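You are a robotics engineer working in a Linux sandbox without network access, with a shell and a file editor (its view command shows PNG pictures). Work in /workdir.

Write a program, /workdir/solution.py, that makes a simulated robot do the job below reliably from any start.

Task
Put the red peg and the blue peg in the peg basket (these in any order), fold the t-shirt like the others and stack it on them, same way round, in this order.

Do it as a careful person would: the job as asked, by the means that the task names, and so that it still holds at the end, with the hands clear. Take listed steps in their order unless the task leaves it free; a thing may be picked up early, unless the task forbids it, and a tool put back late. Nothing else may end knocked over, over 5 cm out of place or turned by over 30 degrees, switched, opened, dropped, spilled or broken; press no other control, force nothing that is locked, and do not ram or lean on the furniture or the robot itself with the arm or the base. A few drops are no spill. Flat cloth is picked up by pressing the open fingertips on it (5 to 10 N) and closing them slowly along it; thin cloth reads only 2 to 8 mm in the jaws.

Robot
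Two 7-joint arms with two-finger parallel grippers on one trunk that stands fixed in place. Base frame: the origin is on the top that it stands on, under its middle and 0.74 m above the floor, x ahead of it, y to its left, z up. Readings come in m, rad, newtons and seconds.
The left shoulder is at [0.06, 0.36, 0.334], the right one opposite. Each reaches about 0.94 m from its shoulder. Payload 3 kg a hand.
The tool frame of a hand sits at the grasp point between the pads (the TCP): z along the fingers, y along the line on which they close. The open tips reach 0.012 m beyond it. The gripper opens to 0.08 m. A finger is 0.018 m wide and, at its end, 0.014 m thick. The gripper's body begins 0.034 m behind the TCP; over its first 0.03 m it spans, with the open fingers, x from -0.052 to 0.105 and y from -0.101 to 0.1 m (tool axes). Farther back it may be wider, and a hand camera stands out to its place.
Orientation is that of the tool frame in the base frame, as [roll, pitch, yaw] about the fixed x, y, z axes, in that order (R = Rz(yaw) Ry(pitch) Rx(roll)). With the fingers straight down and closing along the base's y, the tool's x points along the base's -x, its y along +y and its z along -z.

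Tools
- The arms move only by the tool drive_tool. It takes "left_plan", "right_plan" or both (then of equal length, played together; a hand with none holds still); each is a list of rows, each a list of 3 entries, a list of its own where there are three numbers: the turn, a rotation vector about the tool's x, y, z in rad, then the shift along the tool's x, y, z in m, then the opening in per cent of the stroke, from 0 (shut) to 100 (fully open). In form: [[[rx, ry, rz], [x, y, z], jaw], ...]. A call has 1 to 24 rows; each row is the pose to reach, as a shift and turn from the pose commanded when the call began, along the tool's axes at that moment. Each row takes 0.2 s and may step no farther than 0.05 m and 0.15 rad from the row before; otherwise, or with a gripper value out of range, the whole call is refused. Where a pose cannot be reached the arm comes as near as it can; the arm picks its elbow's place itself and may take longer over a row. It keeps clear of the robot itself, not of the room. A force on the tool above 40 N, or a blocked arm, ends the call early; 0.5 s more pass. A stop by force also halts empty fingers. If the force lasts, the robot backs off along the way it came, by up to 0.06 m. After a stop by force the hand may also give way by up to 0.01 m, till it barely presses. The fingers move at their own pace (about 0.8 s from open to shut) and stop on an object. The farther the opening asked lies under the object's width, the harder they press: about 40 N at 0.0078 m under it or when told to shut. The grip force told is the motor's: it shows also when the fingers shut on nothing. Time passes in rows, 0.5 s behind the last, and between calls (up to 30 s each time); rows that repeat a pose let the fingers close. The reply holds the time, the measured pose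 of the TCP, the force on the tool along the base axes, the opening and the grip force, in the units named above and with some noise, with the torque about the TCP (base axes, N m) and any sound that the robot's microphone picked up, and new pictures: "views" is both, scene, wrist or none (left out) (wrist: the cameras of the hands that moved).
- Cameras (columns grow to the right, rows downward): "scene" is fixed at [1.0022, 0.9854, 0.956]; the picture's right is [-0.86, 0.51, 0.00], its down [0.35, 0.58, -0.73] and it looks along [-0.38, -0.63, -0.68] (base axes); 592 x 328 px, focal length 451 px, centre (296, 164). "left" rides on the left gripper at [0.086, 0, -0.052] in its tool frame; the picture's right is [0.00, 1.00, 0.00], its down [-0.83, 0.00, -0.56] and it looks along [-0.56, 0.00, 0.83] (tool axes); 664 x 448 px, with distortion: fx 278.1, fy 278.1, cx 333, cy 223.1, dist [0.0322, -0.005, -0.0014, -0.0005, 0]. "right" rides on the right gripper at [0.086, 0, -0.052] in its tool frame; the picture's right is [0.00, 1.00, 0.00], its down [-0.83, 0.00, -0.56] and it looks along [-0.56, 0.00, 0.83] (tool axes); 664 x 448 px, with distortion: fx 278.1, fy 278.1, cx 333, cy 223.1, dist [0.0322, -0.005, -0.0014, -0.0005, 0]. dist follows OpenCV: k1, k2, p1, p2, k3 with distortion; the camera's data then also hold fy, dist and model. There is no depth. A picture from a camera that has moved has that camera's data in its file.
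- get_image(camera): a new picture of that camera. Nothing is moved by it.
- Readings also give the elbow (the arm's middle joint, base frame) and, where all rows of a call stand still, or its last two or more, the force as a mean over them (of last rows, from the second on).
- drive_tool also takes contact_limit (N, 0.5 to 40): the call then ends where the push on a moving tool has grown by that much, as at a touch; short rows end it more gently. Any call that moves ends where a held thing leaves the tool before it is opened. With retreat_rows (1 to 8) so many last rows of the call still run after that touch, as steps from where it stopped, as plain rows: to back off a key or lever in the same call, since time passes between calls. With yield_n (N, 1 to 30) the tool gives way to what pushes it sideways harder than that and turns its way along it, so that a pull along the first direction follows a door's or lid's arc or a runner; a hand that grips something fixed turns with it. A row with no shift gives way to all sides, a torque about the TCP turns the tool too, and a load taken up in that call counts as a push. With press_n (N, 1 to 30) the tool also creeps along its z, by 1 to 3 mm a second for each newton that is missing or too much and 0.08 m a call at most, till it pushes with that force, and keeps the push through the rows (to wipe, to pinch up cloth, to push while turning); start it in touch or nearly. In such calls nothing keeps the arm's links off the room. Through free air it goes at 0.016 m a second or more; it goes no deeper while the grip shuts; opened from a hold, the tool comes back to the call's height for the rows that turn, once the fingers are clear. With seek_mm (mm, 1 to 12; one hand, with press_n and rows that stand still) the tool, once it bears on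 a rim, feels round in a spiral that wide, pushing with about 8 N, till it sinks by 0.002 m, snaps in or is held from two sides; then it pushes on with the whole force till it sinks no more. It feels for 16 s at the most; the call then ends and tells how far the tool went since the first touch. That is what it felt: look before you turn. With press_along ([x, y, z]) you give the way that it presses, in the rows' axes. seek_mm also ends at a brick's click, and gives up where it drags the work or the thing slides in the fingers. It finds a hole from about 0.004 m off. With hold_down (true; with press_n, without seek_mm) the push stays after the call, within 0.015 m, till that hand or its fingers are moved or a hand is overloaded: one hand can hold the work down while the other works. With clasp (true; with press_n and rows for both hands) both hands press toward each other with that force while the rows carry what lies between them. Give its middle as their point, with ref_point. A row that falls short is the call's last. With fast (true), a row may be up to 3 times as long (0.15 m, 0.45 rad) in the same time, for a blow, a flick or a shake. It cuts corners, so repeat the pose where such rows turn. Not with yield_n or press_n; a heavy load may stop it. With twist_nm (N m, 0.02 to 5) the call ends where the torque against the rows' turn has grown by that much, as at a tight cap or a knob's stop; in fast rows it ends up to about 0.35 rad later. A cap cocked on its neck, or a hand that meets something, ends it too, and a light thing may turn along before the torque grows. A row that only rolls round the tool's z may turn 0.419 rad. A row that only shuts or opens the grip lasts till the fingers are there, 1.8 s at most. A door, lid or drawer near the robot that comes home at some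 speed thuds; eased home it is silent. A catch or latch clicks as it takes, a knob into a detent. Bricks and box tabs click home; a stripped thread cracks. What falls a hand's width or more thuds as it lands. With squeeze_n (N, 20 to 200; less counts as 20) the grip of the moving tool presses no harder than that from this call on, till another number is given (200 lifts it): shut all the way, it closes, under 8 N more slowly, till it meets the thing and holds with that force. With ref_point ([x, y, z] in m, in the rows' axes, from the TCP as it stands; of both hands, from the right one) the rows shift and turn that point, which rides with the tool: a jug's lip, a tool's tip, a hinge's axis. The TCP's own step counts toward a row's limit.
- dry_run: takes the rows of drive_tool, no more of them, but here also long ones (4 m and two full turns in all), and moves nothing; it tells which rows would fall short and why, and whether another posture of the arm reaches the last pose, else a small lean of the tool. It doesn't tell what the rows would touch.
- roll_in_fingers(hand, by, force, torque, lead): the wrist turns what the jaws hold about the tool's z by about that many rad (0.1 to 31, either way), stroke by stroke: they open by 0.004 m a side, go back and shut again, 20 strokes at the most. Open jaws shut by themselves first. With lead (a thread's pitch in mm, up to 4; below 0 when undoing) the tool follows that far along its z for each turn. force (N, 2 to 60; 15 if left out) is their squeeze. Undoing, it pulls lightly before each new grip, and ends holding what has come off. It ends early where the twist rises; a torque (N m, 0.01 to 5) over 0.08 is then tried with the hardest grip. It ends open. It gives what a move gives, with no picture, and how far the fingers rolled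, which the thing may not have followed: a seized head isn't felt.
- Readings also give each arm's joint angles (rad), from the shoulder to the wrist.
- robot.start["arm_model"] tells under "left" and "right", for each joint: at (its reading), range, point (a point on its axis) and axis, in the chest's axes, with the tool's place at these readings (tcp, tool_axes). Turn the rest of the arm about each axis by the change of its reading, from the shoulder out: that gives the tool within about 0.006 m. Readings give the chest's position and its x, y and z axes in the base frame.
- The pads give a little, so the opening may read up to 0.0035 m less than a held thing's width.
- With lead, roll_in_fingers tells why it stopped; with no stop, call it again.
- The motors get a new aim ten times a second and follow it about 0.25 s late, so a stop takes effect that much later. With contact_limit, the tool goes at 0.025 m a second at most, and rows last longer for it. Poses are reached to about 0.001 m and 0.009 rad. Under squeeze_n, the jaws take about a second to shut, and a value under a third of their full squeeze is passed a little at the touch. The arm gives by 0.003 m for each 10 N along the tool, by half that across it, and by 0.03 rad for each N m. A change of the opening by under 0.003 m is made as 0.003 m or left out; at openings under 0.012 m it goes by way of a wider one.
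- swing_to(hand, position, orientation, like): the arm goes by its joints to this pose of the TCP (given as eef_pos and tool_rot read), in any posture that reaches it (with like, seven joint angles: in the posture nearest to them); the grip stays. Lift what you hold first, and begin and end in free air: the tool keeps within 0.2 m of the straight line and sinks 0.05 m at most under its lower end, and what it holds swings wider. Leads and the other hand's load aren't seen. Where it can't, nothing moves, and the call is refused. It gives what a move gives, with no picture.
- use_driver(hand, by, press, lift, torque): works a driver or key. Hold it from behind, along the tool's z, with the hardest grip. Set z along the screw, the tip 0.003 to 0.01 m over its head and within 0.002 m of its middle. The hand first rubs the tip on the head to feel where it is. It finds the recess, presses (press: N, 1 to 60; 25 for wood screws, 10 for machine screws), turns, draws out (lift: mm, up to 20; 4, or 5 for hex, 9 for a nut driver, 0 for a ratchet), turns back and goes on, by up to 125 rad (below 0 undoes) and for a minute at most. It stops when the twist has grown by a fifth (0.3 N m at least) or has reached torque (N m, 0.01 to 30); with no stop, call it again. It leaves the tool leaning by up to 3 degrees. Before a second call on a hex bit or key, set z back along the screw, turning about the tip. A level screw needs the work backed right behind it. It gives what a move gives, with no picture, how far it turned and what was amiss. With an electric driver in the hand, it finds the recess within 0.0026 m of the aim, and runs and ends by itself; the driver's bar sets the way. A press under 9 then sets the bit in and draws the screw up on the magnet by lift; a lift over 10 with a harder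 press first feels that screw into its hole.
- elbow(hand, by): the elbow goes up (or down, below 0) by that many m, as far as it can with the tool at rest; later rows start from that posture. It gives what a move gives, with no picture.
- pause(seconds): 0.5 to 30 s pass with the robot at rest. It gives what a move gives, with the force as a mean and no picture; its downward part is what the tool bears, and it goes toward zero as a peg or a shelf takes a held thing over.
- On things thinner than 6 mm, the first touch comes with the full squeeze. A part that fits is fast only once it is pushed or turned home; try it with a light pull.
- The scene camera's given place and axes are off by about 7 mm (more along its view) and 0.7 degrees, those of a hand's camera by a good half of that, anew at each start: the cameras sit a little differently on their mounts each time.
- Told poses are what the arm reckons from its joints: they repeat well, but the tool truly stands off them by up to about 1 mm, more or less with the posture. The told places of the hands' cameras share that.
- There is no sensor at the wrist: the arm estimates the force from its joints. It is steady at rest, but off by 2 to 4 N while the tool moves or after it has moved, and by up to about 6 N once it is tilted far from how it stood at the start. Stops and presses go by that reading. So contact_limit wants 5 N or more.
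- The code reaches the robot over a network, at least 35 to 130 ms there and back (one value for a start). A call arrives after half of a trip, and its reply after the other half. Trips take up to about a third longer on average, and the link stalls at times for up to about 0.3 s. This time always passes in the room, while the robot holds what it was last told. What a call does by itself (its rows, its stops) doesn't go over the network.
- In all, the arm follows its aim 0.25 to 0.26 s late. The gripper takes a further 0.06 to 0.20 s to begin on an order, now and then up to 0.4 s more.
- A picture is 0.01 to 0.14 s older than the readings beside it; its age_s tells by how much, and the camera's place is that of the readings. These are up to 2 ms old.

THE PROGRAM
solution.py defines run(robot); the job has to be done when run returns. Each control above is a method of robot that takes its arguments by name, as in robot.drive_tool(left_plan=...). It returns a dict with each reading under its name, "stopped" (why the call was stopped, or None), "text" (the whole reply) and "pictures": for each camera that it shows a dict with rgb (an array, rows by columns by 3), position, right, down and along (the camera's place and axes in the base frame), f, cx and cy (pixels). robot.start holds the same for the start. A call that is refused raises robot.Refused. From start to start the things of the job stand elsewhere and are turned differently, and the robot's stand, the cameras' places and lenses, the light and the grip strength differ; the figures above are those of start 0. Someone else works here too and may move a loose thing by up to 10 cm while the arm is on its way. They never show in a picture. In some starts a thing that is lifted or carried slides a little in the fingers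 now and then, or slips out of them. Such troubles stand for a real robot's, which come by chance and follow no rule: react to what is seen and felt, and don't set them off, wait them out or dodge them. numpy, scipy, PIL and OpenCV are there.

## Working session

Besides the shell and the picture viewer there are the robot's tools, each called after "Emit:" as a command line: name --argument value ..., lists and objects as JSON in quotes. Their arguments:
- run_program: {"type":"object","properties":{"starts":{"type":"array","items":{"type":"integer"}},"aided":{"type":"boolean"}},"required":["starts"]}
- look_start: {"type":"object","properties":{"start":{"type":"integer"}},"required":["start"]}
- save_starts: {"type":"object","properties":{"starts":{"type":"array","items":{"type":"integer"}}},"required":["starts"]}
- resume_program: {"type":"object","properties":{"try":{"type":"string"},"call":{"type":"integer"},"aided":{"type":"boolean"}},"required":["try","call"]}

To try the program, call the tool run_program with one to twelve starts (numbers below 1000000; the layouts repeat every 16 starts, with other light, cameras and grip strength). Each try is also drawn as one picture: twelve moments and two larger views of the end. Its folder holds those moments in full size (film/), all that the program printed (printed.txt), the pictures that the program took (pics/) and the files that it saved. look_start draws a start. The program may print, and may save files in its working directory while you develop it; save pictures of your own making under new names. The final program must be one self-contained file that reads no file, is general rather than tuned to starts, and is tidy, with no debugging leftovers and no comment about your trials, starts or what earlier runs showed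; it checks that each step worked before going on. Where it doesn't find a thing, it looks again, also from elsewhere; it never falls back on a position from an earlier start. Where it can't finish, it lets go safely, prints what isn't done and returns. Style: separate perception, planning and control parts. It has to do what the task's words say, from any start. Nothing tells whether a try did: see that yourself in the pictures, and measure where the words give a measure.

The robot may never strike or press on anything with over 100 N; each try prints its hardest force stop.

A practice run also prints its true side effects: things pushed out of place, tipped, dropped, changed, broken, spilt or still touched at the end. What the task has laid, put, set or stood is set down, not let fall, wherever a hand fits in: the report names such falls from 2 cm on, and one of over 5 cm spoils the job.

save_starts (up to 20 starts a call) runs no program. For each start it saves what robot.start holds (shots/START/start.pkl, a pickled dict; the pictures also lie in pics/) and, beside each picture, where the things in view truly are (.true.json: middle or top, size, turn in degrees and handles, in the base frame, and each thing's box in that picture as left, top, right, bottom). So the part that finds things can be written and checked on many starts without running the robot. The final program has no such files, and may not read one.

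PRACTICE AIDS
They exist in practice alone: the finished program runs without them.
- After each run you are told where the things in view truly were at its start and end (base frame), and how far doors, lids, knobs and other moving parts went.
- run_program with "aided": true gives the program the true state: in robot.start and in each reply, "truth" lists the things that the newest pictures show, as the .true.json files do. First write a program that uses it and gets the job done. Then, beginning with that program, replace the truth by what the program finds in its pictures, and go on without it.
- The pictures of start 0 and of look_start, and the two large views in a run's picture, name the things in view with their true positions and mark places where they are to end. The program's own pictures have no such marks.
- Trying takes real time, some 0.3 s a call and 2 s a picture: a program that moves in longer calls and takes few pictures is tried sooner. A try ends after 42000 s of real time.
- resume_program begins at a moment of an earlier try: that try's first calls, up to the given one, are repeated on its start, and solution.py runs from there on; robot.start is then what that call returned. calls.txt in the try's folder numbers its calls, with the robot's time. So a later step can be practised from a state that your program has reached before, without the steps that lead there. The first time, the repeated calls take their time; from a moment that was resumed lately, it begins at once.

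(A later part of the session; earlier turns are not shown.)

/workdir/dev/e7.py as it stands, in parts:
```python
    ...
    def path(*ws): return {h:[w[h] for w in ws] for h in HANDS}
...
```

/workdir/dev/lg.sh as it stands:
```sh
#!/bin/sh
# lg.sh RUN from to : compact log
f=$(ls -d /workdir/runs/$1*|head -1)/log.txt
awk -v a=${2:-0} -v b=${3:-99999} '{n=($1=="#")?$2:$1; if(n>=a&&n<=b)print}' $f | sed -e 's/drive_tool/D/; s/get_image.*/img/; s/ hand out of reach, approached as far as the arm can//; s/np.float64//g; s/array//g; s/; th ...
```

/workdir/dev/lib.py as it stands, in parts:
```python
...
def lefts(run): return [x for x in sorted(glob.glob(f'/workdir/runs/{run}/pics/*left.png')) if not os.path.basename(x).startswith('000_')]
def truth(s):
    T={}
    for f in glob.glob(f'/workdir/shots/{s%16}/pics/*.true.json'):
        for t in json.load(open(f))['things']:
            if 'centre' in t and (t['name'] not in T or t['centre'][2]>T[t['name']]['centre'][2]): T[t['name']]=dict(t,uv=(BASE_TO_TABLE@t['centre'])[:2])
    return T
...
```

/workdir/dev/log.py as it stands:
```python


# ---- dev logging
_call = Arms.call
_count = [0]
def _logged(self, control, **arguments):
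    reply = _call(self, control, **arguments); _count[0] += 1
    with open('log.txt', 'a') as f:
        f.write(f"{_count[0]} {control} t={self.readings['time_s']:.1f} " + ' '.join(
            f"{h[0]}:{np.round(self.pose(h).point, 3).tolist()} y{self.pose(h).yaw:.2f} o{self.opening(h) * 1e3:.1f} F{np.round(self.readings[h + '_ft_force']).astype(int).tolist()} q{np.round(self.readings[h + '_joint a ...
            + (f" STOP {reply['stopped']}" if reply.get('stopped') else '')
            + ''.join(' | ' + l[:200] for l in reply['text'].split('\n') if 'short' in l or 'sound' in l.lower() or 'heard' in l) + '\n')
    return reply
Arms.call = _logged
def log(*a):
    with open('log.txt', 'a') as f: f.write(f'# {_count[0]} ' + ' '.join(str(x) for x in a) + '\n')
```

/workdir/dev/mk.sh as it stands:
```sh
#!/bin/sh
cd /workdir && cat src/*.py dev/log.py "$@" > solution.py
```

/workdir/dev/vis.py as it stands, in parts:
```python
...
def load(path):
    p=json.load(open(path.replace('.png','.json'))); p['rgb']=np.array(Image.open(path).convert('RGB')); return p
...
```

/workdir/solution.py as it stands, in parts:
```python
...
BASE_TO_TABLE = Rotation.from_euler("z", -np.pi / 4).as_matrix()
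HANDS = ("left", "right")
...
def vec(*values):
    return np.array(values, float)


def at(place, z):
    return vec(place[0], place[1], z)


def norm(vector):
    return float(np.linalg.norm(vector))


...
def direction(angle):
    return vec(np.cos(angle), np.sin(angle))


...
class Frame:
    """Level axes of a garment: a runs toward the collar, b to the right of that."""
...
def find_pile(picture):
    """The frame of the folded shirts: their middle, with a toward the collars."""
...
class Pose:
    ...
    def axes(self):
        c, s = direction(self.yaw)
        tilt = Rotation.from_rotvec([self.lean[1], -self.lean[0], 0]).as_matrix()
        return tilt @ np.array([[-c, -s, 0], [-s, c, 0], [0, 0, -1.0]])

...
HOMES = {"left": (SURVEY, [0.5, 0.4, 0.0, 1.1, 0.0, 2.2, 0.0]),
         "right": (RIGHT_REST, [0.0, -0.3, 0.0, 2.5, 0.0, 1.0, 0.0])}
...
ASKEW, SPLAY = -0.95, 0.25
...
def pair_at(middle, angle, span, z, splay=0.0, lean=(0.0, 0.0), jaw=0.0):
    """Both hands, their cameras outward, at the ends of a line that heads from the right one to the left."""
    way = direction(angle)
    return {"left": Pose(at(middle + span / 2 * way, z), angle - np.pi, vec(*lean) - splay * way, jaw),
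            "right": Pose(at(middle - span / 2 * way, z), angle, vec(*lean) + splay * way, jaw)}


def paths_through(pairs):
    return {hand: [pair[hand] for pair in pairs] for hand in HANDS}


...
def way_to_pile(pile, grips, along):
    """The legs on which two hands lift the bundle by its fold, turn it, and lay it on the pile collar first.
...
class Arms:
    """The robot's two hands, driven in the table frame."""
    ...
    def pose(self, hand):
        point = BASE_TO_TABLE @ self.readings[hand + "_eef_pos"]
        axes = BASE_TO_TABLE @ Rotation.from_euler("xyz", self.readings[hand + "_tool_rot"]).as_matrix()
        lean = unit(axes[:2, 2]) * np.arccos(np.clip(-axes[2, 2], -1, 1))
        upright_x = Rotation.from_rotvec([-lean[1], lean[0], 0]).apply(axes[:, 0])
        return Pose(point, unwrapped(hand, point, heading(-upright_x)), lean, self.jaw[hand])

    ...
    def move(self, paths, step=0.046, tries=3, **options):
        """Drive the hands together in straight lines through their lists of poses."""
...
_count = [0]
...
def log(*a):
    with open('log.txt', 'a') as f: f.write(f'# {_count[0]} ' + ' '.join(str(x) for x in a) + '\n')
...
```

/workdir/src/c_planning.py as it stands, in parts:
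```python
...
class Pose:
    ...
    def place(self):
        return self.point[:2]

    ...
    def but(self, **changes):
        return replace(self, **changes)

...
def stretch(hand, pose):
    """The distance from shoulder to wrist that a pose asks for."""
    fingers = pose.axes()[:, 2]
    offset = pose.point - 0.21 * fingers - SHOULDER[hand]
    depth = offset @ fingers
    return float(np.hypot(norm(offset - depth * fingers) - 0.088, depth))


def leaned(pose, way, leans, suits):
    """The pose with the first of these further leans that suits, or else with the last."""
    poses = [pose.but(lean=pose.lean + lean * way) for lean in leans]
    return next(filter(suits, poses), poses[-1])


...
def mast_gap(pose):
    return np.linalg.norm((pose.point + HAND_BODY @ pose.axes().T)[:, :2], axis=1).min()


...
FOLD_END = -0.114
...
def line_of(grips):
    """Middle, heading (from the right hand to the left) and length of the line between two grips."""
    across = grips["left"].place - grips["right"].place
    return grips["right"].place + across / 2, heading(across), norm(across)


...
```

```bash
cd /workdir && cat > /tmp/p.py <<'E'
exec(open('/workdir/dev/lib.py').read())
for s in range(16):
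    T=truth(s)
    print(s, {k[:14]:(np.round(t['uv'],3).tolist(), t.get('turn_deg',t.get('turn',t.get('yaw_deg')))) for k,t in T.items() if 'fold' in k or 'stack' in k or 'pile' in k})
print(T.keys())
E
python /tmp/p.py; cat dev/mock.py | head -60
```

```text
0 {}
1 {}
2 {}
3 {}
4 {}
5 {}
6 {}
7 {}
8 {}
9 {'folded yellow ': ([0.104, -0.244], None)}
10 {}
11 {'folded yellow ': ([0.12, -0.269], None)}
12 {}
13 {}
14 {}
15 {}
dict_keys(['red peg', 'blue peg', 'yellow t-shirt', 'peg basket'])
import sys,os,pickle,glob,traceback; sys.path.insert(0,'/workdir/dev')
import numpy as np
from vis import load
from scipy.spatial.transform import Rotation as Ro
os.makedirs('/tmp/mock',exist_ok=True); os.chdir('/tmp/mock')
if os.path.exists('log.txt'): os.remove('log.txt')
def lefts(run): return [load(x) for x in sorted(glob.glob(f'/workdir/runs/{run}/pics/*left.png')) if not os.path.basename(x).startswith('000_')]
class Robot:
    class Refused(Exception): pass
    def __init__(s):
        s.start=pickle.load(open('/workdir/shots/1/start.pkl','rb')); s.st={k:v for k,v in s.start.items() if k!='pictures'}; s.seq=[]; s.width=0.003
    def rep(s,**k): return dict(s.st,stopped=None,text='',**k)
    def drive_tool(s,left_plan=None,right_plan=None,**k):
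        for h,plan in (('left',left_plan),('right',right_plan)):
            if plan is None: continue
            assert 1<=len(plan)<=24
            pr,pp=Ro.identity(),np.zeros(3)
            for r,p,j in plan:
                assert 0<=j<=100
                if np.linalg.norm(np.array(p)-pp)>0.05 or (pr.inv()*Ro.from_rotvec(r)).magnitude()>0.15: print('ROW TOO LONG',h); raise s.Refused('row')
                pr,pp=Ro.from_rotvec(r),np.array(p)
            R=Ro.from_euler('xyz',s.st[h+'_tool_rot']); s.st[h+'_eef_pos']=(np.array(s.st[h+'_eef_pos'])+R.apply(pp)).tolist(); s.st[h+'_tool_rot']=(R*pr).as_euler('xyz').tolist()
            s.st[h+'_opening']=max(j*0.0008,s.width)
        s.st['time_s']+=0.5+0.2*len(plan or left_plan); return s.rep()
    def swing_to(s,**k): return s.rep()
    def pause(s,**k): return s.rep()
    def elbow(s,**k): return s.rep()
    def get_image(s,camera):
        if camera!='left': return s.rep()
        p=s.seq.pop(0) if len(s.seq)>1 else s.seq[0]
        return s.rep(pictures={'left':{k:(np.array(v) if isinstance(v,list) else v) for k,v in p.items()}})
exec(open('/workdir/solution.py').read())
r=Robot(); a=lefts('008_start17'); f=lefts('009_start1')
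r.seq=[a[0],a[1],a[0],a[2]]; arms=Arms(r); room=survey_room(arms); print(room)
if 'V' in globals(): V.update(VARIANTS[0])
r.width=0.015; print(PegWork(arms,room).do()); r.width=0.003; t=r.st['time_s']
def surveys(run): return [p for p in lefts(run) if abs((BASE_TO_TABLE@p['position'])[0]-0.46)<0.02 and p['position'][2]>0.5][1:]
_pic=Arms.picture
def picture(self):
    z=self.pose('left').point
    if abs(z[0]-0.46)<0.03 or z[0]>0.3: return _pic(self)
    return pile_pic
Arms.picture=picture
for run,extra in (('012_start33',surveys('012_start37')[-1:]+f[-1:]),('012_start32',[]),('012_start41',[])):
    pile_pic=lefts(run)[1]; room.pile=find_pile(pile_pic)
    r.seq=surveys(run)[:11]+extra; n=[0]; os.remove('log.txt')
    try: print(run,fold_and_stack(arms,room), r.st['time_s']-t)
    except Exception: traceback.print_exc()
    os.system('grep "^#" log.txt | head -26 | cut -c1-170')
r.seq=[f[-1]]; b=look_at_shirt(arms,room); b.places+=vec(0.46,-0.17)-b.centre; b.border+=vec(0.46,-0.17)-b.centre; print(b.centre,b.box(vec(0,1))); Stacking(arms,room).do(b); os.system('grep "^#" log.txt | tail -1')
sp=Spreading(arms,room); r.seq=[surveys('012_start33')[4]]; sh=look_at_shirt(arms,room); sp.turn_over(room.hem_grips(sh,find_hem(sh))); os.system('tail -14 log.txt | cut -c1-200')
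```

```bash
cd /workdir && cat > /tmp/p.py <<'E'
exec(open('/workdir/dev/lib.py').read())
import re
seen={}
for d in sorted(glob.glob('/workdir/runs/*')):
    s=int(d.split('start')[1])%16
    if s in seen or os.path.basename(d)[:3] not in ('008','012','013','014','009','010'): continue
    for f in lefts(os.path.basename(d))[:4]:
        p=find_pile(load(f))
        if p: seen[s]=p; break
for s in sorted(seen): print(s, seen[s].origin.round(3), round(np.degrees(seen[s].angle)))
E
python /tmp/p.py; sh dev/lg.sh 022 8 34 260; sed -n '/^def way_to_pile/,/^# ===/p' runs/022_start10/solution.py
```

```text
0 [ 0.131 -0.261] 81
1 [ 0.115 -0.27 ] 103
2 [ 0.093 -0.249] 84
3 [ 0.034 -0.256] 65
4 [ 0.075 -0.268] 90
5 [ 0.106 -0.273] 83
7 [ 0.068 -0.245] 65
8 [ 0.099 -0.279] 91
9 [ 0.113 -0.24 ] 94
11 [ 0.127 -0.268] 66
12 [ 0.089 -0.254] 81
13 [ 0.126 -0.254] 72
8 D t=45.4 l:[0.127,-0.299,0.194] y-3.49 o79.6 F[0,1,4] q[0.1,0.6,0.9,1.9,0.1,1.2,-1.7] r:[-0.029,-0.212,0.193] y-0.47 o79.6 F[1,-3,1] q[-0.1,-1.0,1.0,3.0,1.1,1.8,-0.4] | right: row 2 (row 2: the arm would meet the robot's body; short by 0.027 m and 0.052 rad)
9 D t=46.2 l:[0.127,-0.299,0.194] y-3.49 o79.6 F[0,2,3] q[0.1,0.6,0.9,1.9,0.1,1.2,-1.7] r:[-0.002,-0.199,0.194] y-0.47 o79.6 F[0,-4,0] q[-0.2,-1.0,1.0,3.0,1.1,1.8,-0.4] | right: row 1 (row 1: the arm would meet the other arm; short by 0.01 m and 0.0 rad)
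10 D t=47.1 l:[0.127,-0.299,0.194] y-3.49 o79.6 F[0,2,3] q[0.1,0.6,0.9,1.9,0.1,1.2,-1.7] r:[-0.002,-0.199,0.194] y-0.47 o79.6 F[0,-4,0] q[-0.2,-1.0,1.0,3.0,1.1,1.8,-0.4] | right: row 1 (row 1: the arm would meet the other arm; short by 0.01 m and 0.0 rad)
11 D t=47.9 l:[0.127,-0.299,0.194] y-3.49 o79.6 F[0,2,3] q[0.1,0.6,0.9,1.9,0.1,1.2,-1.7] r:[-0.002,-0.199,0.194] y-0.47 o79.6 F[0,-4,0] q[-0.2,-1.0,1.0,3.0,1.1,1.8,-0.4] | right: row 1 (row 1: the arm would meet the other arm; short by 0.01 m and 0.0 rad)
12 D t=51.9 l:[0.46,-0.313,0.46] y-1.57 o79.6 F[0,2,1] q[0.2,0.5,0.5,1.1,-0.3,2.2,-0.2] r:[-0.002,-0.199,0.194] y-0.47 o79.6 F[0,-4,0] q[-0.2,-1.0,1.0,3.0,1.1,1.8,-0.4]
13 D t=55.9 l:[0.46,-0.313,0.459] y-1.57 o79.6 F[0,2,2] q[0.2,0.5,0.5,1.1,-0.3,2.2,-0.2] r:[0.029,-0.66,0.299] y-0.78 o79.6 F[-1,3,0] q[-1.3,-0.6,1.0,2.4,0.6,1.1,-0.7]
14 swing_to t=58.7 l:[0.46,-0.313,0.459] y-1.57 o79.6 F[0,2,1] q[0.2,0.5,0.5,1.1,-0.3,2.2,-0.2] r:[0.03,-0.66,0.3] y-0.78 o79.6 F[1,2,-1] q[-0.1,-0.3,-0.1,2.5,-0.0,1.0,-0.2]
15 D t=62.0 l:[0.498,-0.16,0.218] y-2.10 o0.0 F[1,0,1] q[0.0,-0.2,0.2,2.7,0.4,0.7,-1.4] r:[0.317,-0.42,0.207] y0.87 o0.0 F[0,2,1] q[0.4,0.1,0.1,2.3,0.3,0.7,-1.4]
16 D t=65.7 l:[0.369,-0.213,0.021] y-0.89 o0.0 F[-2,1,4] q[0.6,0.4,-0.0,2.5,-1.3,0.2,1.7] r:[0.471,-0.339,0.022] y2.25 o0.0 F[-1,2,0] q[0.4,0.9,0.3,1.5,-0.0,0.8,-2.4]
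17 D t=69.2 l:[0.461,-0.132,0.321] y-1.84 o0.0 F[1,1,2] q[0.2,-0.6,0.1,2.7,0.2,0.9,-0.8] r:[0.418,-0.286,0.319] y1.30 o0.0 F[0,1,0] q[0.6,0.2,0.2,1.8,0.1,1.1,-1.3]
18 D t=72.8 l:[0.324,-0.247,0.34] y-3.39 o0.0 F[2,2,4] q[0.6,-0.2,-0.0,2.2,0.3,1.3,-2.1] r:[0.169,-0.206,0.34] y-0.25 o0.0 F[1,0,2] q[0.6,-0.4,0.2,2.5,0.6,1.3,-0.0]
19 D t=74.6 l:[0.239,-0.195,0.295] y-3.54 o0.0 F[2,1,4] q[0.7,-0.3,0.1,2.5,0.4,1.1,-2.2] r:[0.092,-0.133,0.295] y-0.40 o0.0 F[1,1,2] q[0.7,-0.6,0.3,2.7,0.8,1.2,0.2]
20 D t=78.6 l:[0.149,-0.406,0.072] y-3.55 o0.0 F[3,1,2] q[0.4,1.1,0.7,1.3,-0.4,1.4,-1.6] r:[0.001,-0.344,0.072] y-0.40 o0.0 F[1,1,-1] q[0.4,-0.1,0.0,3.0,0.7,0.7,-0.6]
21 D t=80.1 l:[0.174,-0.471,0.193] y-3.55 o0.0 F[1,2,0] q[0.6,1.2,0.7,0.7,-0.3,1.9,-1.7] r:[0.027,-0.409,0.194] y-0.40 o0.0 F[0,0,0] q[0.2,-0.4,-0.1,2.8,0.3,1.1,-0.4]
22 D t=84.1 l:[0.46,-0.312,0.458] y-1.57 o79.3 F[1,2,1] q[0.3,0.4,0.3,1.1,-0.3,2.2,-0.2] r:[0.031,-0.66,0.3] y-0.79 o79.6 F[-3,3,-1] q[-0.1,-0.3,-0.1,2.5,-0.0,1.0,-0.2]
23 D t=87.4 l:[0.498,-0.161,0.219] y-2.10 o0.0 F[1,2,2] q[0.1,-0.2,0.1,2.7,0.4,0.7,-1.3] r:[0.316,-0.418,0.207] y0.87 o0.0 F[-1,0,0] q[0.4,0.1,0.1,2.3,0.3,0.7,-1.4]
24 D t=91.0 l:[0.368,-0.213,0.022] y-0.89 o0.0 F[1,0,2] q[0.7,0.4,-0.1,2.5,-1.3,0.2,1.7] r:[0.469,-0.336,0.022] y2.25 o0.0 F[-2,0,-1] q[0.4,0.9,0.3,1.5,-0.0,0.8,-2.4]
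25 D t=94.6 l:[0.461,-0.133,0.321] y-1.84 o0.0 F[0,0,4] q[0.3,-0.6,0.0,2.7,0.1,0.9,-0.8] r:[0.417,-0.288,0.319] y1.30 o0.0 F[-2,1,-1] q[0.5,0.2,0.3,1.8,0.1,1.1,-1.3]
26 D t=98.0 l:[0.213,-0.098,0.338] y-2.71 o0.0 F[3,0,3] q[0.8,-0.8,0.1,2.8,0.5,1.1,-1.3] r:[0.065,-0.161,0.34] y0.41 o0.0 F[0,-1,1] q[0.7,-0.5,0.2,2.5,0.4,1.6,-0.4] STOP stopped in row 13 (left hand): the arm was blocked (upper arm on something outside)
27 D t=101.8 l:[0.461,-0.312,0.46] y-1.57 o79.6 F[0,1,2] q[0.5,0.4,0.0,1.1,-0.2,2.2,-0.3] r:[0.033,-0.659,0.3] y-0.78 o80.0 F[0,3,-1] q[0.0,-0.3,-0.2,2.5,-0.1,1.0,-0.1]
28 D t=105.8 l:[0.499,-0.159,0.219] y-2.10 o0.0 F[0,1,3] q[0.4,-0.2,-0.1,2.7,0.3,0.6,-1.3] r:[0.316,-0.421,0.208] y0.87 o0.0 F[0,2,0] q[0.5,0.1,0.0,2.3,0.3,0.7,-1.4]
29 D t=109.3 l:[0.37,-0.212,0.022] y-0.89 o0.0 F[-2,1,4] q[1.1,0.5,-0.5,2.6,-1.0,0.0,1.6] r:[0.469,-0.338,0.023] y2.26 o0.0 F[-1,1,1] q[0.5,0.9,0.2,1.5,0.1,0.8,-2.5]
30 D t=112.8 l:[0.464,-0.133,0.32] y-1.85 o0.0 F[0,-1,0] q[0.3,-0.5,-0.0,2.7,0.1,0.9,-0.8] r:[0.419,-0.286,0.319] y1.29 o0.0 F[1,2,-1] q[0.7,0.2,0.1,1.8,0.1,1.1,-1.3]
31 D t=115.5 l:[0.271,-0.141,0.339] y-2.76 o0.0 F[2,0,1] q[0.8,-0.7,-0.1,2.7,0.3,1.1,-1.4] r:[0.122,-0.2,0.34] y0.38 o0.0 F[0,-1,-1] q[0.8,-0.4,0.1,2.4,0.4,1.5,-0.4]
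32 D t=118.0 l:[0.172,-0.15,0.295] y-2.91 o0.0 F[-1,2,4] q[1.0,-0.5,0.1,2.7,0.5,0.8,-1.4] r:[0.017,-0.185,0.296] y0.23 o0.0 F[0,-2,2] q[0.8,-0.7,0.1,2.8,0.4,1.5,-0.3]
33 D t=121.6 l:[0.224,-0.374,0.073] y-2.92 o0.0 F[2,2,2] q[0.2,0.8,0.6,1.8,-0.0,1.0,-1.3] r:[0.067,-0.409,0.072] y0.23 o0.0 F[1,0,0] q[0.5,0.2,-0.1,2.7,0.2,0.9,-0.8]
34 D t=123.1 l:[0.284,-0.411,0.194] y-2.91 o0.0 F[1,1,2] q[0.2,0.7,0.7,1.6,0.0,1.3,-1.4] r:[0.127,-0.446,0.193] y0.23 o0.0 F[0,0,0] q[0.5,0.0,-0.1,2.4,0.1,1.2,-0.7]
def way_to_pile(pile, grips, along):
    """The legs on which two hands lift the bundle by its fold, turn it, and lay it on the pile collar first."""
    middle, angle, span = line_of(grips)
    level = pile.angle - np.pi / 2
    cramped = 0.24 - norm(pile.place(-0.05, -span / 2) - SHOULDER["right"][:2])
    aside = -np.clip(0.3 + 3.5 * cramped, 0.35, 0.65) * pile.across

    def over(a, b, z, turn=0.0, left_back=1.0):
        pair = pair_at(pile.place(a, b), level + turn, span, z, lean=aside + 0.4 * pile.along)
        return dict(pair, left=pair["left"].but(lean=aside + 0.4 * left_back * pile.along))

    return [[pair_at(middle + 0.02 * along, angle - 0.1, span, 0.08, SPLAY),
             pair_at(middle + 0.06 * along, 1.7, span, 0.2, SPLAY), pair_at(vec(0.44, -0.21), 1.3, span, 0.32, SPLAY / 2)],
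            [pair_at(vec(0.33, -0.19), 0.7, span, 0.34, lean=aside / 3), over(0.09, 0.1, 0.34, 0.15, 0.0)],
            [over(0.115, 0.0, 0.33, left_back=0.0), over(0.115, 0.0, 0.295, left_back=0.0)],
            [over(0.02, 0.0, 0.2, left_back=0.5), over(-0.07, 0.0, 0.11), over(-0.114, 0.0, 0.073)]]


# ======================================================================================
```

```bash
cd /workdir && cat > dev/kin.py <<'E'
import pickle, numpy as np
from scipy.spatial.transform import Rotation as Ro
START=pickle.load(open('/workdir/shots/10/start.pkl','rb'))
def rot(ax,t):
    K=np.array([[0,-ax[2],ax[1]],[ax[2],0,-ax[0]],[-ax[1],ax[0],0]]); return np.eye(3)+np.sin(t)*K+(1-np.cos(t))*K@K
class Arm:
    def __init__(s,h):
        m=START['arm_model'][h]; s.at=np.array(m['at']); s.rng=np.array(m['range']); s.P=np.array(m['point'])+[0,0,0.3341]
        s.A=np.array(m['axis']); s.A/=np.linalg.norm(s.A,axis=1)[:,None]; s.tcp=np.array(m['tcp'])+[0,0,0.3341]
        s.R0=Ro.from_matrix(np.array(m['tool_axes']).T).as_matrix(); s.q=s.at.copy()
    def fk(s,q):
        R=np.eye(3); t=np.zeros(3); P=[];A=[]
        for i in range(7):
            P.append(R@s.P[i]+t); A.append(R@s.A[i]); r=rot(s.A[i],q[i]-s.at[i]); t=R@(s.P[i]-r@s.P[i])+t; R=R@r
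        p=R@s.tcp+t; P=np.array(P);A=np.array(A)
        return p,R@s.R0,np.vstack([np.cross(A,p-P).T,A.T]),P
    def ik(s,q,p,R,par,its=30):
        q=q.copy(); q0=q.copy(); W=np.array(par.get('w',[1]*7),float)
        for k in range(its):
            pp,RR,J,_=s.fk(q); e=np.r_[p-pp,Ro.from_matrix(R@RR.T).as_rotvec()]
            if np.abs(e).max()<1e-4 and k>=par.get('min',0): break
            Jw=J/W; Jp=Jw.T@np.linalg.inv(J@Jw.T+par.get('d',1e-4)*np.eye(6)); dq=Jp@e
            if par.get('k'):
                dq+=(np.eye(7)-Jp@J)@(par['k']*(par['ref'](s,q0)-q))
            dq*=min(1,0.2/np.abs(dq).max()); q=np.clip(q+dq,s.rng[:,0],s.rng[:,1])
        return q
class Robot:
    class Refused(Exception): pass
    def __init__(s,par={}):
        s.arm={h:Arm(h) for h in ('left','right')}; s.par=par; s.st={k:v for k,v in START.items() if k!='pictures'}; s.start=dict(START); s.trace=[]
    def sync(s):
        for h,a in s.arm.items():
            p,R,_,P=a.fk(a.q); s.st[h+'_eef_pos']=p.tolist(); s.st[h+'_tool_rot']=Ro.from_matrix(R).as_euler('xyz').tolist(); s.st[h+'_joint angles']=a.q.tolist(); s.st[h+'_elbow']=P[3].tolist()
        return dict(s.st,stopped=None,text='')
    def drive_tool(s,left_plan=None,right_plan=None,**k):
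        for h,plan in (('left',left_plan),('right',right_plan)):
            if plan is None: continue
            a=s.arm[h]; p0,R0,_,_=a.fk(a.q)
            for r,p,j in plan:
                goal=p0+R0@p; a.q=a.ik(a.q,goal,R0@Ro.from_rotvec(r).as_matrix(),s.par); f=a.fk(a.q); s.trace.append((h,a.q.copy(),np.linalg.norm(f[0]-goal),f[3]))
            s.st[h+'_opening']=max(j*0.0008,0.003)
        return s.sync()
    def swing_to(s,hand,position,orientation,like):
        a=s.arm[hand]; a.q=a.ik(np.array(like),np.array(position),Ro.from_euler('xyz',orientation).as_matrix(),{},100); return s.sync()
    def elbow(s,**k): return s.sync()
    def pause(s,**k): return s.sync()
E
cat > /tmp/k1.py <<'E'
import sys,re,os; sys.path.insert(0,'/workdir/dev'); from kin import *
os.makedirs('/tmp/mock',exist_ok=True); os.chdir('/tmp/mock')
exec(open('/workdir/runs/022_start10/solution.py').read())
L=[l for l in open('/workdir/runs/022_start10/log.txt') if l[0]!='#']
Q={int(l.split()[0]):[np.array(eval(x)) for x in re.findall(r' q(\[.*?\])',l)] for l in L}
relay = vec(0.42, -0.275); along = direction(ASKEW + np.pi / 2); angle = ASKEW + np.pi + 0.06; span = 0.16
def go(par,first,u,v,deg,n=6):
    r=Robot(par); 
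    for h,q in zip(HANDS,Q[first-1]):
        a=r.arm[h]; pose=HOMES[h][0]; a.q=a.ik(q,BASE_TO_TABLE.T@pose.point,BASE_TO_TABLE.T@pose.axes(),{},100)
    r.start.update(r.sync()); arms=Arms(r); _count[0]=first-1; open('log.txt','w').close()
    pile = Frame(vec(u, v), np.radians(deg)); grips = pair_at(relay, angle, span, 0.022, SPLAY, 0.13 * along)
    arms.move(paths_through([pair_at(relay, 1.0, 0.3, 0.2, SPLAY), pair_at(relay, angle - 0.25, span + 0.06, 0.1, SPLAY), pair_at(relay, angle, span, 0.06, SPLAY), grips]))
    for leg in way_to_pile(pile, grips, along): arms.move(paths_through(leg), step=0.032)
    for l in list(open('log.txt'))[:n]:
        k=int(l.split()[0]); print(k,*re.findall(r' q(\[.*?\])',l),'| true',Q[k][0].tolist(),Q[k][1].tolist())
go({},15,0.12,-0.27,67); go({},28,0.12,-0.28,103)
E
python /tmp/k1.py
```

```text
15 [-0.0,-0.2,0.3,2.7,0.4,0.7,-1.4] [0.4,0.1,0.1,2.3,0.3,0.7,-1.4] | true [0.0, -0.2, 0.2, 2.7, 0.4, 0.7, -1.4] [0.4, 0.1, 0.1, 2.3, 0.3, 0.7, -1.4]
16 [0.3,0.4,0.2,2.5,-1.4,0.3,1.8] [0.4,0.9,0.3,1.5,-0.0,0.8,-2.4] | true [0.6, 0.4, -0.0, 2.5, -1.3, 0.2, 1.7] [0.4, 0.9, 0.3, 1.5, -0.0, 0.8, -2.4]
17 [0.0,-0.6,0.3,2.7,0.3,1.0,-0.9] [0.6,0.2,0.2,1.8,0.1,1.1,-1.3] | true [0.2, -0.6, 0.1, 2.7, 0.2, 0.9, -0.8] [0.6, 0.2, 0.2, 1.8, 0.1, 1.1, -1.3]
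18 [0.4,-0.2,0.2,2.2,0.3,1.3,-2.1] [0.6,-0.4,0.2,2.5,0.6,1.3,-0.0] | true [0.6, -0.2, -0.0, 2.2, 0.3, 1.3, -2.1] [0.6, -0.4, 0.2, 2.5, 0.6, 1.3, -0.0]
19 [0.5,-0.3,0.3,2.5,0.4,1.1,-2.2] [0.7,-0.6,0.3,2.7,0.8,1.2,0.2] | true [0.7, -0.3, 0.1, 2.5, 0.4, 1.1, -2.2] [0.7, -0.6, 0.3, 2.7, 0.8, 1.2, 0.2]
20 [0.7,0.9,0.3,1.4,0.0,1.4,-1.8] [0.4,-0.1,0.0,3.0,0.7,0.7,-0.6] | true [0.4, 1.1, 0.7, 1.3, -0.4, 1.4, -1.6] [0.4, -0.1, 0.0, 3.0, 0.7, 0.7, -0.6]
28 [0.4,-0.2,-0.2,2.7,0.3,0.6,-1.3] [0.5,0.1,0.0,2.3,0.3,0.7,-1.4] | true [0.4, -0.2, -0.1, 2.7, 0.3, 0.6, -1.3] [0.5, 0.1, 0.0, 2.3, 0.3, 0.7, -1.4]
29 [0.9,0.4,-0.4,2.5,-1.1,0.1,1.6] [0.5,0.9,0.2,1.5,0.1,0.8,-2.5] | true [1.1, 0.5, -0.5, 2.6, -1.0, 0.0, 1.6] [0.5, 0.9, 0.2, 1.5, 0.1, 0.8, -2.5]
30 [0.4,-0.6,-0.0,2.7,0.1,0.9,-0.8] [0.7,0.2,0.1,1.8,0.1,1.1,-1.4] | true [0.3, -0.5, -0.0, 2.7, 0.1, 0.9, -0.8] [0.7, 0.2, 0.1, 1.8, 0.1, 1.1, -1.3]
31 [0.8,-0.7,-0.1,2.7,0.3,1.1,-1.4] [0.8,-0.4,0.1,2.4,0.4,1.5,-0.4] | true [0.8, -0.7, -0.1, 2.7, 0.3, 1.1, -1.4] [0.8, -0.4, 0.1, 2.4, 0.4, 1.5, -0.4]
32 [1.0,-0.5,0.1,2.7,0.5,0.8,-1.4] [0.8,-0.7,0.1,2.8,0.4,1.5,-0.2] | true [1.0, -0.5, 0.1, 2.7, 0.5, 0.8, -1.4] [0.8, -0.7, 0.1, 2.8, 0.4, 1.5, -0.3]
33 [0.9,0.7,-0.1,1.8,0.5,1.1,-1.7] [0.5,0.2,-0.1,2.7,0.2,0.9,-0.8] | true [0.2, 0.8, 0.6, 1.8, -0.0, 1.0, -1.3] [0.5, 0.2, -0.1, 2.7, 0.2, 0.9, -0.8]
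```

```bash
cd /workdir && cat runs/024_start10/printed.txt | cut -c1-330; cat > /tmp/k2.py <<'E'
import sys,re,os; sys.path.insert(0,'/workdir/dev'); from kin import *
os.makedirs('/tmp/mock',exist_ok=True); os.chdir('/tmp/mock')
exec(open('/workdir/runs/024_start10/solution.py').read())
relay = vec(0.42, -0.275); along = direction(ASKEW + np.pi / 2); angle = ASKEW + np.pi + 0.06; span = 0.16
def go(u,v,deg):
    r=Robot({}); 
    for h in HANDS:
        a=r.arm[h]; pose=HOMES[h][0]; a.q=a.ik(np.array(HOMES[h][1]),BASE_TO_TABLE.T@pose.point,BASE_TO_TABLE.T@pose.axes(),{},100)
    r.start.update(r.sync()); arms=Arms(r); open('log.txt','w').close()
    pile = Frame(vec(u, v), np.radians(deg)); grips = pair_at(relay, angle, span, 0.022, SPLAY, 0.13 * along)
    try:
      arms.move(paths_through([pair_at(relay, 1.0, 0.3, 0.2, SPLAY), pair_at(relay, angle - 0.25, span + 0.06, 0.1, SPLAY), pair_at(relay, angle, span, 0.06, SPLAY), grips]))
      for leg in way_to_pile(pile, grips, along): arms.move(paths_through(leg), step=0.032)
    except Setback as s: print(s)
    for l in list(open('log.txt')): print(l.split()[0],*re.findall(r' q(\[.*?\])',l))
go(0.036,-0.26,63); go(0.12,-0.27,67)
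E
python /tmp/k2.py; sh dev/lg.sh 024 1 14 260
```

```text
0.036 -0.26 63 [[0.75, 0.0], [0.75, 0.0]] mast [0.34, 0.226, 0.21, 0.07] -0.1/0.3 0.1/0.2 0.1/0.2 -1.5>-1.5/0.3 -1.4>-1.3/0.4 FAIL a hand fell short of its goal
0.06 -0.24 105 [[0.35, 0.7], [0.35, 0.5]] mast [0.25, 0.106, 0.2, 0.066] -0.3/0.3 -0.0/0.1 -0.1/0.2 SHORT -0.2/0.3 -0.2/0.2 end [[2.9,-1.5,-1.8,1.9],[-0.9,0.1,1.3,2.9]]
0.036 -0.245 85 [[0.55, 0.4], [0.55, 0.65]] mast [0.28, 0.145, 0.22, 0.066] -0.4/0.3 -0.1/0.2 -0.1/0.2 -0.7/0.3 -0.7>-0.3/0.2>0.2 FAIL a hand fell short of its goal
0.12 -0.27 67 [[0.4, 0.0], [0.4, 0.0]] mast [0.34, 0.267, 0.2, 0.077] -0.2/0.3 0.0/0.2 0.0/0.3 -1.4>-1.4/0.3>0.3 -1.2>-1.1/0.4>0.4 FAIL a hand fell short of its goal
0.11 -0.24 103 [[0.35, 0.65], [0.35, 0.45]] mast [0.29, 0.152, 0.2, 0.068] -0.3/0.3 -0.0/0.2 -0.0/0.2 -0.3/0.3 -0.3/0.2 end [[2.8,-1.4,-1.9,1.9],[0.4,0.1,0.1,2.7]]
0.1 -0.24 80 [[0.35, 0.3], [0.35, 0.6]] mast [0.3, 0.204, 0.23, 0.066] -0.3/0.2 -0.0/0.1 -0.1/0.2 -0.8/0.3>0.3 -0.6>-0.5/0.1>0.1 FAIL a hand fell short of its goal
0.04 -0.28 68 [[0.65, 0.0], [0.65, 0.05]] mast [0.36, 0.217, 0.2, 0.065] -0.3/0.6 -0.0/0.6 -0.1/0.6 -1.5>-1.5/0.6 -1.3>-1.2/0.7>0.3 FAIL a hand fell short of its goal
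0.06 -0.27 90 [[0.35, 0.3], [0.35, 0.25]] mast [0.25, 0.142, 0.21, 0.066] -0.3/0.3 -0.0/0.2 -0.0/0.2 -0.0/0.3 0.1/0.3 FAIL a hand fell short of its goal
0.04 -0.27 105 [[0.35, 0.5], [0.35, -0.0]] mast [0.23, 0.095, 0.16, 0.087] -0.3/0.3 0.0/0.2 -0.0/0.3 0.1/0.3 0.2/0.4 FAIL a hand fell short of its goal
1 [0.4,-0.2,-0.1,2.7,0.3,0.6,-1.3] [0.4,0.1,0.1,2.3,0.3,0.7,-1.4]
2 [0.9,0.4,-0.4,2.5,-1.1,0.1,1.6] [0.4,0.9,0.3,1.5,0.0,0.8,-2.4]
3 [0.4,-0.5,-0.0,2.6,0.1,0.9,-0.8] [0.6,0.2,0.2,1.8,0.1,1.1,-1.4]
4 [0.5,-0.4,-0.1,2.4,0.2,1.3,-1.2] [0.6,-0.1,0.2,2.1,0.1,1.3,-0.7]
5 [0.8,0.1,-0.0,2.0,0.5,1.4,-2.2] [0.6,-0.5,0.2,2.5,0.3,1.7,0.4]
6 [0.8,-0.1,0.0,2.4,0.7,1.3,-2.3] [0.7,-0.5,0.4,2.6,0.6,1.6,0.5]
7 [0.9,1.1,0.1,1.1,0.5,1.6,-2.0] [0.2,0.0,-0.0,3.0,0.4,0.9,-0.4]
8 [0.4,-0.2,-0.1,2.7,0.3,0.6,-1.3] [0.4,0.1,0.1,2.3,0.3,0.7,-1.4]
9 [0.9,0.4,-0.4,2.5,-1.1,0.1,1.6] [0.4,0.9,0.3,1.5,0.0,0.8,-2.4]
10 [0.4,-0.5,-0.0,2.6,0.1,0.9,-0.8] [0.6,0.2,0.2,1.8,0.1,1.1,-1.4]
11 [0.5,-0.4,-0.0,2.5,0.1,1.2,-1.2] [0.6,-0.1,0.2,2.2,0.1,1.2,-0.7]
12 [0.7,-0.0,-0.1,2.1,0.3,1.3,-2.2] [0.6,-0.4,0.3,2.4,0.2,1.4,0.4]
13 [0.8,-0.3,-0.0,2.5,0.4,1.1,-2.2] [0.7,-0.4,0.4,2.5,0.4,1.4,0.5]
14 [0.9,0.9,0.0,1.3,0.3,1.4,-1.9] [0.4,-0.0,-0.1,3.0,0.6,0.7,-0.6]
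1 D t=23.1 l:[0.46,-0.312,0.461] y-1.57 o80.0 F[1,1,3] q[0.3,0.4,0.4,1.1,-0.3,2.2,-0.2] r:[0.03,-0.66,0.3] y-0.79 o80.0 F[-2,2,0] q[-0.1,-0.3,-0.1,2.5,-0.0,1.0,-0.2]
2 D t=26.4 l:[0.499,-0.16,0.218] y-2.10 o0.0 F[0,1,4] q[0.1,-0.2,0.2,2.7,0.4,0.7,-1.3] r:[0.317,-0.419,0.206] y0.88 o0.0 F[-1,1,1] q[0.4,0.1,0.1,2.3,0.3,0.7,-1.4]
3 D t=30.4 l:[0.369,-0.214,0.022] y-0.89 o0.0 F[-2,2,4] q[0.6,0.4,-0.1,2.5,-1.3,0.2,1.7] r:[0.47,-0.337,0.021] y2.25 o0.0 F[0,-1,1] q[0.4,0.9,0.3,1.5,0.0,0.8,-2.4]
4 D t=34.0 l:[0.463,-0.162,0.32] y-1.84 o0.0 F[0,0,1] q[0.2,-0.5,0.1,2.6,0.2,0.9,-0.8] r:[0.418,-0.317,0.319] y1.30 o0.0 F[0,1,-1] q[0.6,0.2,0.2,1.8,0.1,1.1,-1.4]
5 D t=35.8 l:[0.391,-0.168,0.34] y-2.45 o0.0 F[2,2,0] q[0.4,-0.4,0.1,2.4,0.2,1.3,-1.3] r:[0.268,-0.272,0.341] y0.70 o0.0 F[0,1,-1] q[0.6,-0.1,0.2,2.1,0.1,1.3,-0.7]
6 D t=40.9 l:[0.221,-0.298,0.34] y-3.61 o0.0 F[3,1,2] q[2.5,-0.7,-1.5,2.0,-0.2,1.3,-1.7] r:[0.077,-0.225,0.34] y-0.47 o0.0 F[1,0,2] q[0.5,-0.5,0.3,2.5,0.4,1.7,0.4]
7 elbow t=41.8 l:[0.221,-0.298,0.34] y-3.61 o0.0 F[3,1,2] q[2.5,-0.7,-1.5,2.0,-0.2,1.3,-1.7] r:[0.077,-0.225,0.34] y-0.47 o0.0 F[1,0,2] q[0.5,-0.5,0.3,2.5,0.4,1.7,0.4]
8 D t=44.4 l:[0.159,-0.194,0.296] y-3.61 o0.0 F[3,0,1] q[2.3,-0.8,-1.4,2.4,-0.1,1.1,-1.7] r:[0.017,-0.121,0.295] y-0.48 o0.0 F[0,-2,1] q[0.7,-0.5,0.4,2.6,0.6,1.6,0.5]
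9 elbow t=45.4 l:[0.159,-0.194,0.296] y-3.61 o0.0 F[2,1,2] q[2.3,-0.8,-1.3,2.4,-0.0,1.1,-1.7] r:[0.017,-0.121,0.295] y-0.48 o0.0 F[0,-2,1] q[0.7,-0.5,0.4,2.6,0.6,1.6,0.5]
10 D t=47.8 l:[0.104,-0.303,0.172] y-3.62 o0.0 F[0,0,1] q[2.9,-1.6,-1.6,2.0,-0.9,1.3,-1.2] r:[-0.047,-0.246,0.155] y-0.46 o0.0 F[0,-1,0] q[0.5,-0.4,0.2,3.0,0.5,1.3,0.1] | left: row 7 (row 7: joint 1 at its end (1 is at the shoulder); short by 0.025 m and 0.035
11 D t=51.8 l:[0.434,-0.31,0.437] y-1.73 o79.6 F[0,0,1] q[2.9,-0.8,-1.7,1.2,-0.6,2.3,0.1] r:[0.026,-0.636,0.292] y-0.77 o79.6 F[-2,2,0] q[-0.0,-0.3,-0.1,2.5,-0.1,1.0,-0.1] | left: row 17 (row 17: joint 1 at its end (1 is at the shoulder); short by 0.008 m and 
12 D t=52.9 l:[0.434,-0.31,0.437] y-1.73 o79.6 F[0,0,1] q[2.9,-0.8,-1.7,1.2,-0.7,2.3,0.1] r:[0.029,-0.66,0.3] y-0.78 o79.6 F[-1,1,0] q[-0.0,-0.3,-0.2,2.5,-0.1,1.0,-0.2]
13 D t=53.9 l:[0.436,-0.309,0.439] y-1.71 o79.6 F[2,2,1] q[2.9,-0.9,-1.6,1.2,-0.7,2.3,0.2] r:[0.03,-0.66,0.3] y-0.78 o79.6 F[0,2,0] q[-0.0,-0.3,-0.2,2.5,-0.1,1.0,-0.2] | left: row 2 (row 2: joint 1 at its end (1 is at the shoulder); short by 0.013 m and 0.07 r
14 D t=54.9 l:[0.436,-0.309,0.439] y-1.71 o79.6 F[2,2,1] q[2.9,-0.9,-1.6,1.2,-0.7,2.3,0.2] r:[0.03,-0.66,0.299] y-0.78 o79.6 F[0,2,1] q[-0.0,-0.3,-0.2,2.5,-0.1,1.0,-0.2]
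```

```bash
cd /workdir && python - <<'E'
import re
s=open('src/c_planning.py').read()
i=s.index('def way_to_pile')
s=s[:i]+'''def over_pile(pile, a, b, z, span, trail=0.0, apart=0.3):
    """Both hands abreast over the pile, leaning clear of the mast, their own shoulders and each other."""
    pair, leans = pair_at(pile.place(a, b), pile.angle - np.pi / 2, span, z, lean=trail * pile.along), np.arange(0, 0.72, 0.02)
    right = leaned(pair["right"], pile.along, leans, lambda pose: mast_gap(pose) > 0.06)
    right = leaned(right, -pile.across, leans, lambda pose: stretch("right", pose) > 0.235)
    left = pair["left"].but(lean=trail * pile.along + (right.lean @ pile.across - apart) * pile.across)
    return {"left": leaned(left, pile.along, leans, lambda pose: stretch("left", pose) > 0.38), "right": right}


def way_to_pile(pile, grips, along):
    """The way on which two hands lift the bundle by its fold, turn it, and lay it on the pile collar first."""
    middle, angle, span = line_of(grips)
    return [[pair_at(middle + 0.02 * along, angle - 0.1, span, 0.08, SPLAY),
             pair_at(middle + 0.06 * along, 1.7, span, 0.2, SPLAY), pair_at(vec(0.44, -0.23), 1.3, span, 0.32, SPLAY)],
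            [pair_at(vec(0.33, -0.21), 0.7, span, 0.34, SPLAY), over_pile(pile, 0.07, 0.09, 0.34, span, apart=0.45)],
            [over_pile(pile, 0.115, 0, 0.33, span, apart=0.4), over_pile(pile, 0.115, 0, 0.295, span, apart=0.4)],
            [over_pile(pile, 0.07, 0, 0.25, span, apart=0.35), over_pile(pile, 0.02, 0, 0.2, span, 0.1)],
            [over_pile(pile, -0.07, 0, 0.11, span, 0.3, 0.15), over_pile(pile, FOLD_END, 0, 0.073, span, 0.4, 0.05)]]


'''
open('src/c_planning.py','w').write(s)
E
cat > /tmp/k3.py <<'E'
import sys,re,os; sys.path.insert(0,'/workdir/dev'); from kin import *
os.makedirs('/tmp/mock',exist_ok=True); os.chdir('/tmp/mock')
exec(open('/workdir/solution.py').read())
relay = vec(0.42, -0.275); along = direction(ASKEW + np.pi / 2); angle = ASKEW + np.pi + 0.06; span = 0.16
def go(u,v,deg):
    r=Robot({}); 
    for h in HANDS:
        a=r.arm[h]; pose=HOMES[h][0]; a.q=a.ik(np.array(HOMES[h][1]),BASE_TO_TABLE.T@pose.point,BASE_TO_TABLE.T@pose.axes(),{},100)
    r.start.update(r.sync()); arms=Arms(r); open('log.txt','w').close()
    pile = Frame(vec(u, v), np.radians(deg)); grips = pair_at(relay, angle, span, 0.022, SPLAY, 0.13 * along)
    try:
      arms.move(paths_through([pair_at(relay, 1.0, 0.3, 0.2, SPLAY), pair_at(relay, angle - 0.25, span + 0.06, 0.1, SPLAY), pair_at(relay, angle, span, 0.06, SPLAY), grips]))
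      r.trace.clear()
      for leg in way_to_pile(pile, grips, along): arms.move(paths_through(leg), step=0.032)
    except Setback as s: print(s)
    QL=np.array([t[1] for t in r.trace if t[0]=='left']); QR=np.array([t[1] for t in r.trace if t[0]=='right'])
    W=sum(way_to_pile(pile, grips, along),[])[4:]
    print(u,v,deg,'L q2min %.2f q3 %.2f q6min %.2f | R q4max %.2f q3 %.2f q2min %.2f'%(QL[:,1].min(),abs(QL[:,2]).max(),QL[8:,5].min(),QR[:,3].max(),abs(QR[:,2]).max(),QR[:,1].min()),
      ' '.join('%.1f,%.1f/%.1f,%.1f'%tuple(x for h in HANDS for x in (-w[h].lean@pile.across,w[h].lean@pile.along)) for w in W).replace('-0.0','0').replace('0.','.'), 'mast %.3f'%min(mast_gap(w['right']) for w in W))
for p in ((.131,-.261,81),(.115,-.27,103),(.093,-.249,84),(.034,-.256,65),(.075,-.268,90),(.068,-.245,65),(.113,-.24,94),(.127,-.268,66),(.06,-.24,105),(.036,-.245,85),(.04,-.28,68),(.04,-.27,105)): go(*p)
E
sh dev/mk.sh && python /tmp/k3.py
```

```text
0.131 -0.261 81 L q2min -0.58 q3 0.38 q6min 0.44 | R q4max 2.98 q3 0.60 q2min -0.86 .5,.0/.0,.0 .4,.1/.0,.1 .4,.2/.0,.1 .3,.1/.0,.0 .5,.1/.2,.1 .5,.3/.3,.3 .3,.4/.2,.4 mast 0.060
0.115 -0.27 103 L q2min -0.58 q3 0.38 q6min 0.44 | R q4max 3.00 q3 0.49 q2min -1.12 .5,.3/.0,.0 .4,.4/.0,.0 .4,.5/.0,.0 .5,.4/.2,0 .6,.2/.3,.1 .2,.3/.1,.3 .0,.4/.0,.4 mast 0.073
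0.093 -0.249 84 L q2min -0.58 q3 0.38 q6min 0.44 | R q4max 2.99 q3 0.58 q2min -0.94 .4,.0/.0,.0 .6,.3/.2,.6 .7,.4/.3,.6 .4,.2/.1,0 .7,.1/.4,.1 .6,.3/.5,.3 .4,.4/.4,.4 mast 0.066
0.034 -0.256 65 L q2min -0.58 q3 0.38 q6min 0.44 | R q4max 3.04 q3 0.53 q2min -0.94 .4,.0/.0,.0 1.1,0/.7,.7 1.1,0/.7,.7 .9,0/.6,.2 1.0,.1/.7,.1 .8,.3/.7,.3 .7,.4/.7,.4 mast 0.079
0.075 -0.268 90 L q2min -0.58 q3 0.38 q6min 0.44 | R q4max 3.00 q3 0.51 q2min -1.20 .5,.0/.0,.0 .4,.2/0,.2 .5,.4/.1,.2 .6,.2/.2,.0 .7,.1/.4,.1 .6,.3/.4,.3 .3,.4/.3,.4 mast 0.060
0.068 -0.245 65 L q2min -0.58 q3 0.38 q6min 0.44 | R q4max 3.01 q3 0.56 q2min -0.80 .4,.0/.0,.0 .9,0/.5,.7 1.0,.0/.6,.7 .7,.0/.4,.2 .8,.1/.5,.1 .8,.3/.7,.3 .7,.4/.7,.4 mast 0.079
0.113 -0.24 94 L q2min -0.58 q3 0.38 q6min 0.44 | R q4max 2.98 q3 0.56 q2min -1.02 .4,.2/.0,.0 .4,.4/0,.5 .5,.6/.1,.5 .4,.4/.1,.0 .6,.2/.3,.1 .4,.3/.3,.3 .2,.4/.1,.4 mast 0.061
0.127 -0.268 66 L q2min -0.58 q3 0.38 q6min 0.44 | R q4max 2.98 q3 0.67 q2min -0.75 .4,0/.0,.0 .4,0/.0,.0 .4,0/.0,.0 .3,0/.0,.0 .5,.1/.2,.1 .6,.3/.5,.3 .5,.4/.5,.4 mast 0.063
0.06 -0.24 105 L q2min -0.58 q3 0.38 q6min 0.44 | R q4max 3.00 q3 0.53 q2min -1.32 .5,.5/.0,.0 .4,.6/0,.1 .6,.7/.2,.1 .7,.7/.3,0 .8,.5/.5,.1 .6,.3/.4,.3 .2,.4/.2,.4 mast 0.055
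0.036 -0.245 85 L q2min -0.58 q3 0.38 q6min 0.44 | R q4max 2.99 q3 0.52 q2min -0.98 .5,.0/.0,.0 .8,.4/.4,.6 1.0,.5/.6,.6 .7,.3/.4,.0 .9,.1/.6,.1 .9,.3/.7,.3 .6,.4/.6,.4 mast 0.059
0.04 -0.28 68 L q2min -0.58 q3 0.38 q6min 0.44 | R q4max 3.03 q3 0.50 q2min -1.01 .4,0/.0,.0 .8,0/.4,.5 .9,0/.5,.5 .7,0/.3,0 1.0,.1/.7,.1 .9,.3/.7,.3 .8,.4/.7,.4 mast 0.076
0.04 -0.27 105 L q2min -0.58 q3 0.38 q6min 0.44 | R q4max 3.00 q3 0.51 q2min -1.41 .5,.4/.0,.0 .5,.5/.1,0 .6,.7/.2,0 .8,.6/.5,0 .9,.4/.6,.1 .6,.3/.5,.3 .2,.4/.2,.4 mast 0.088
```

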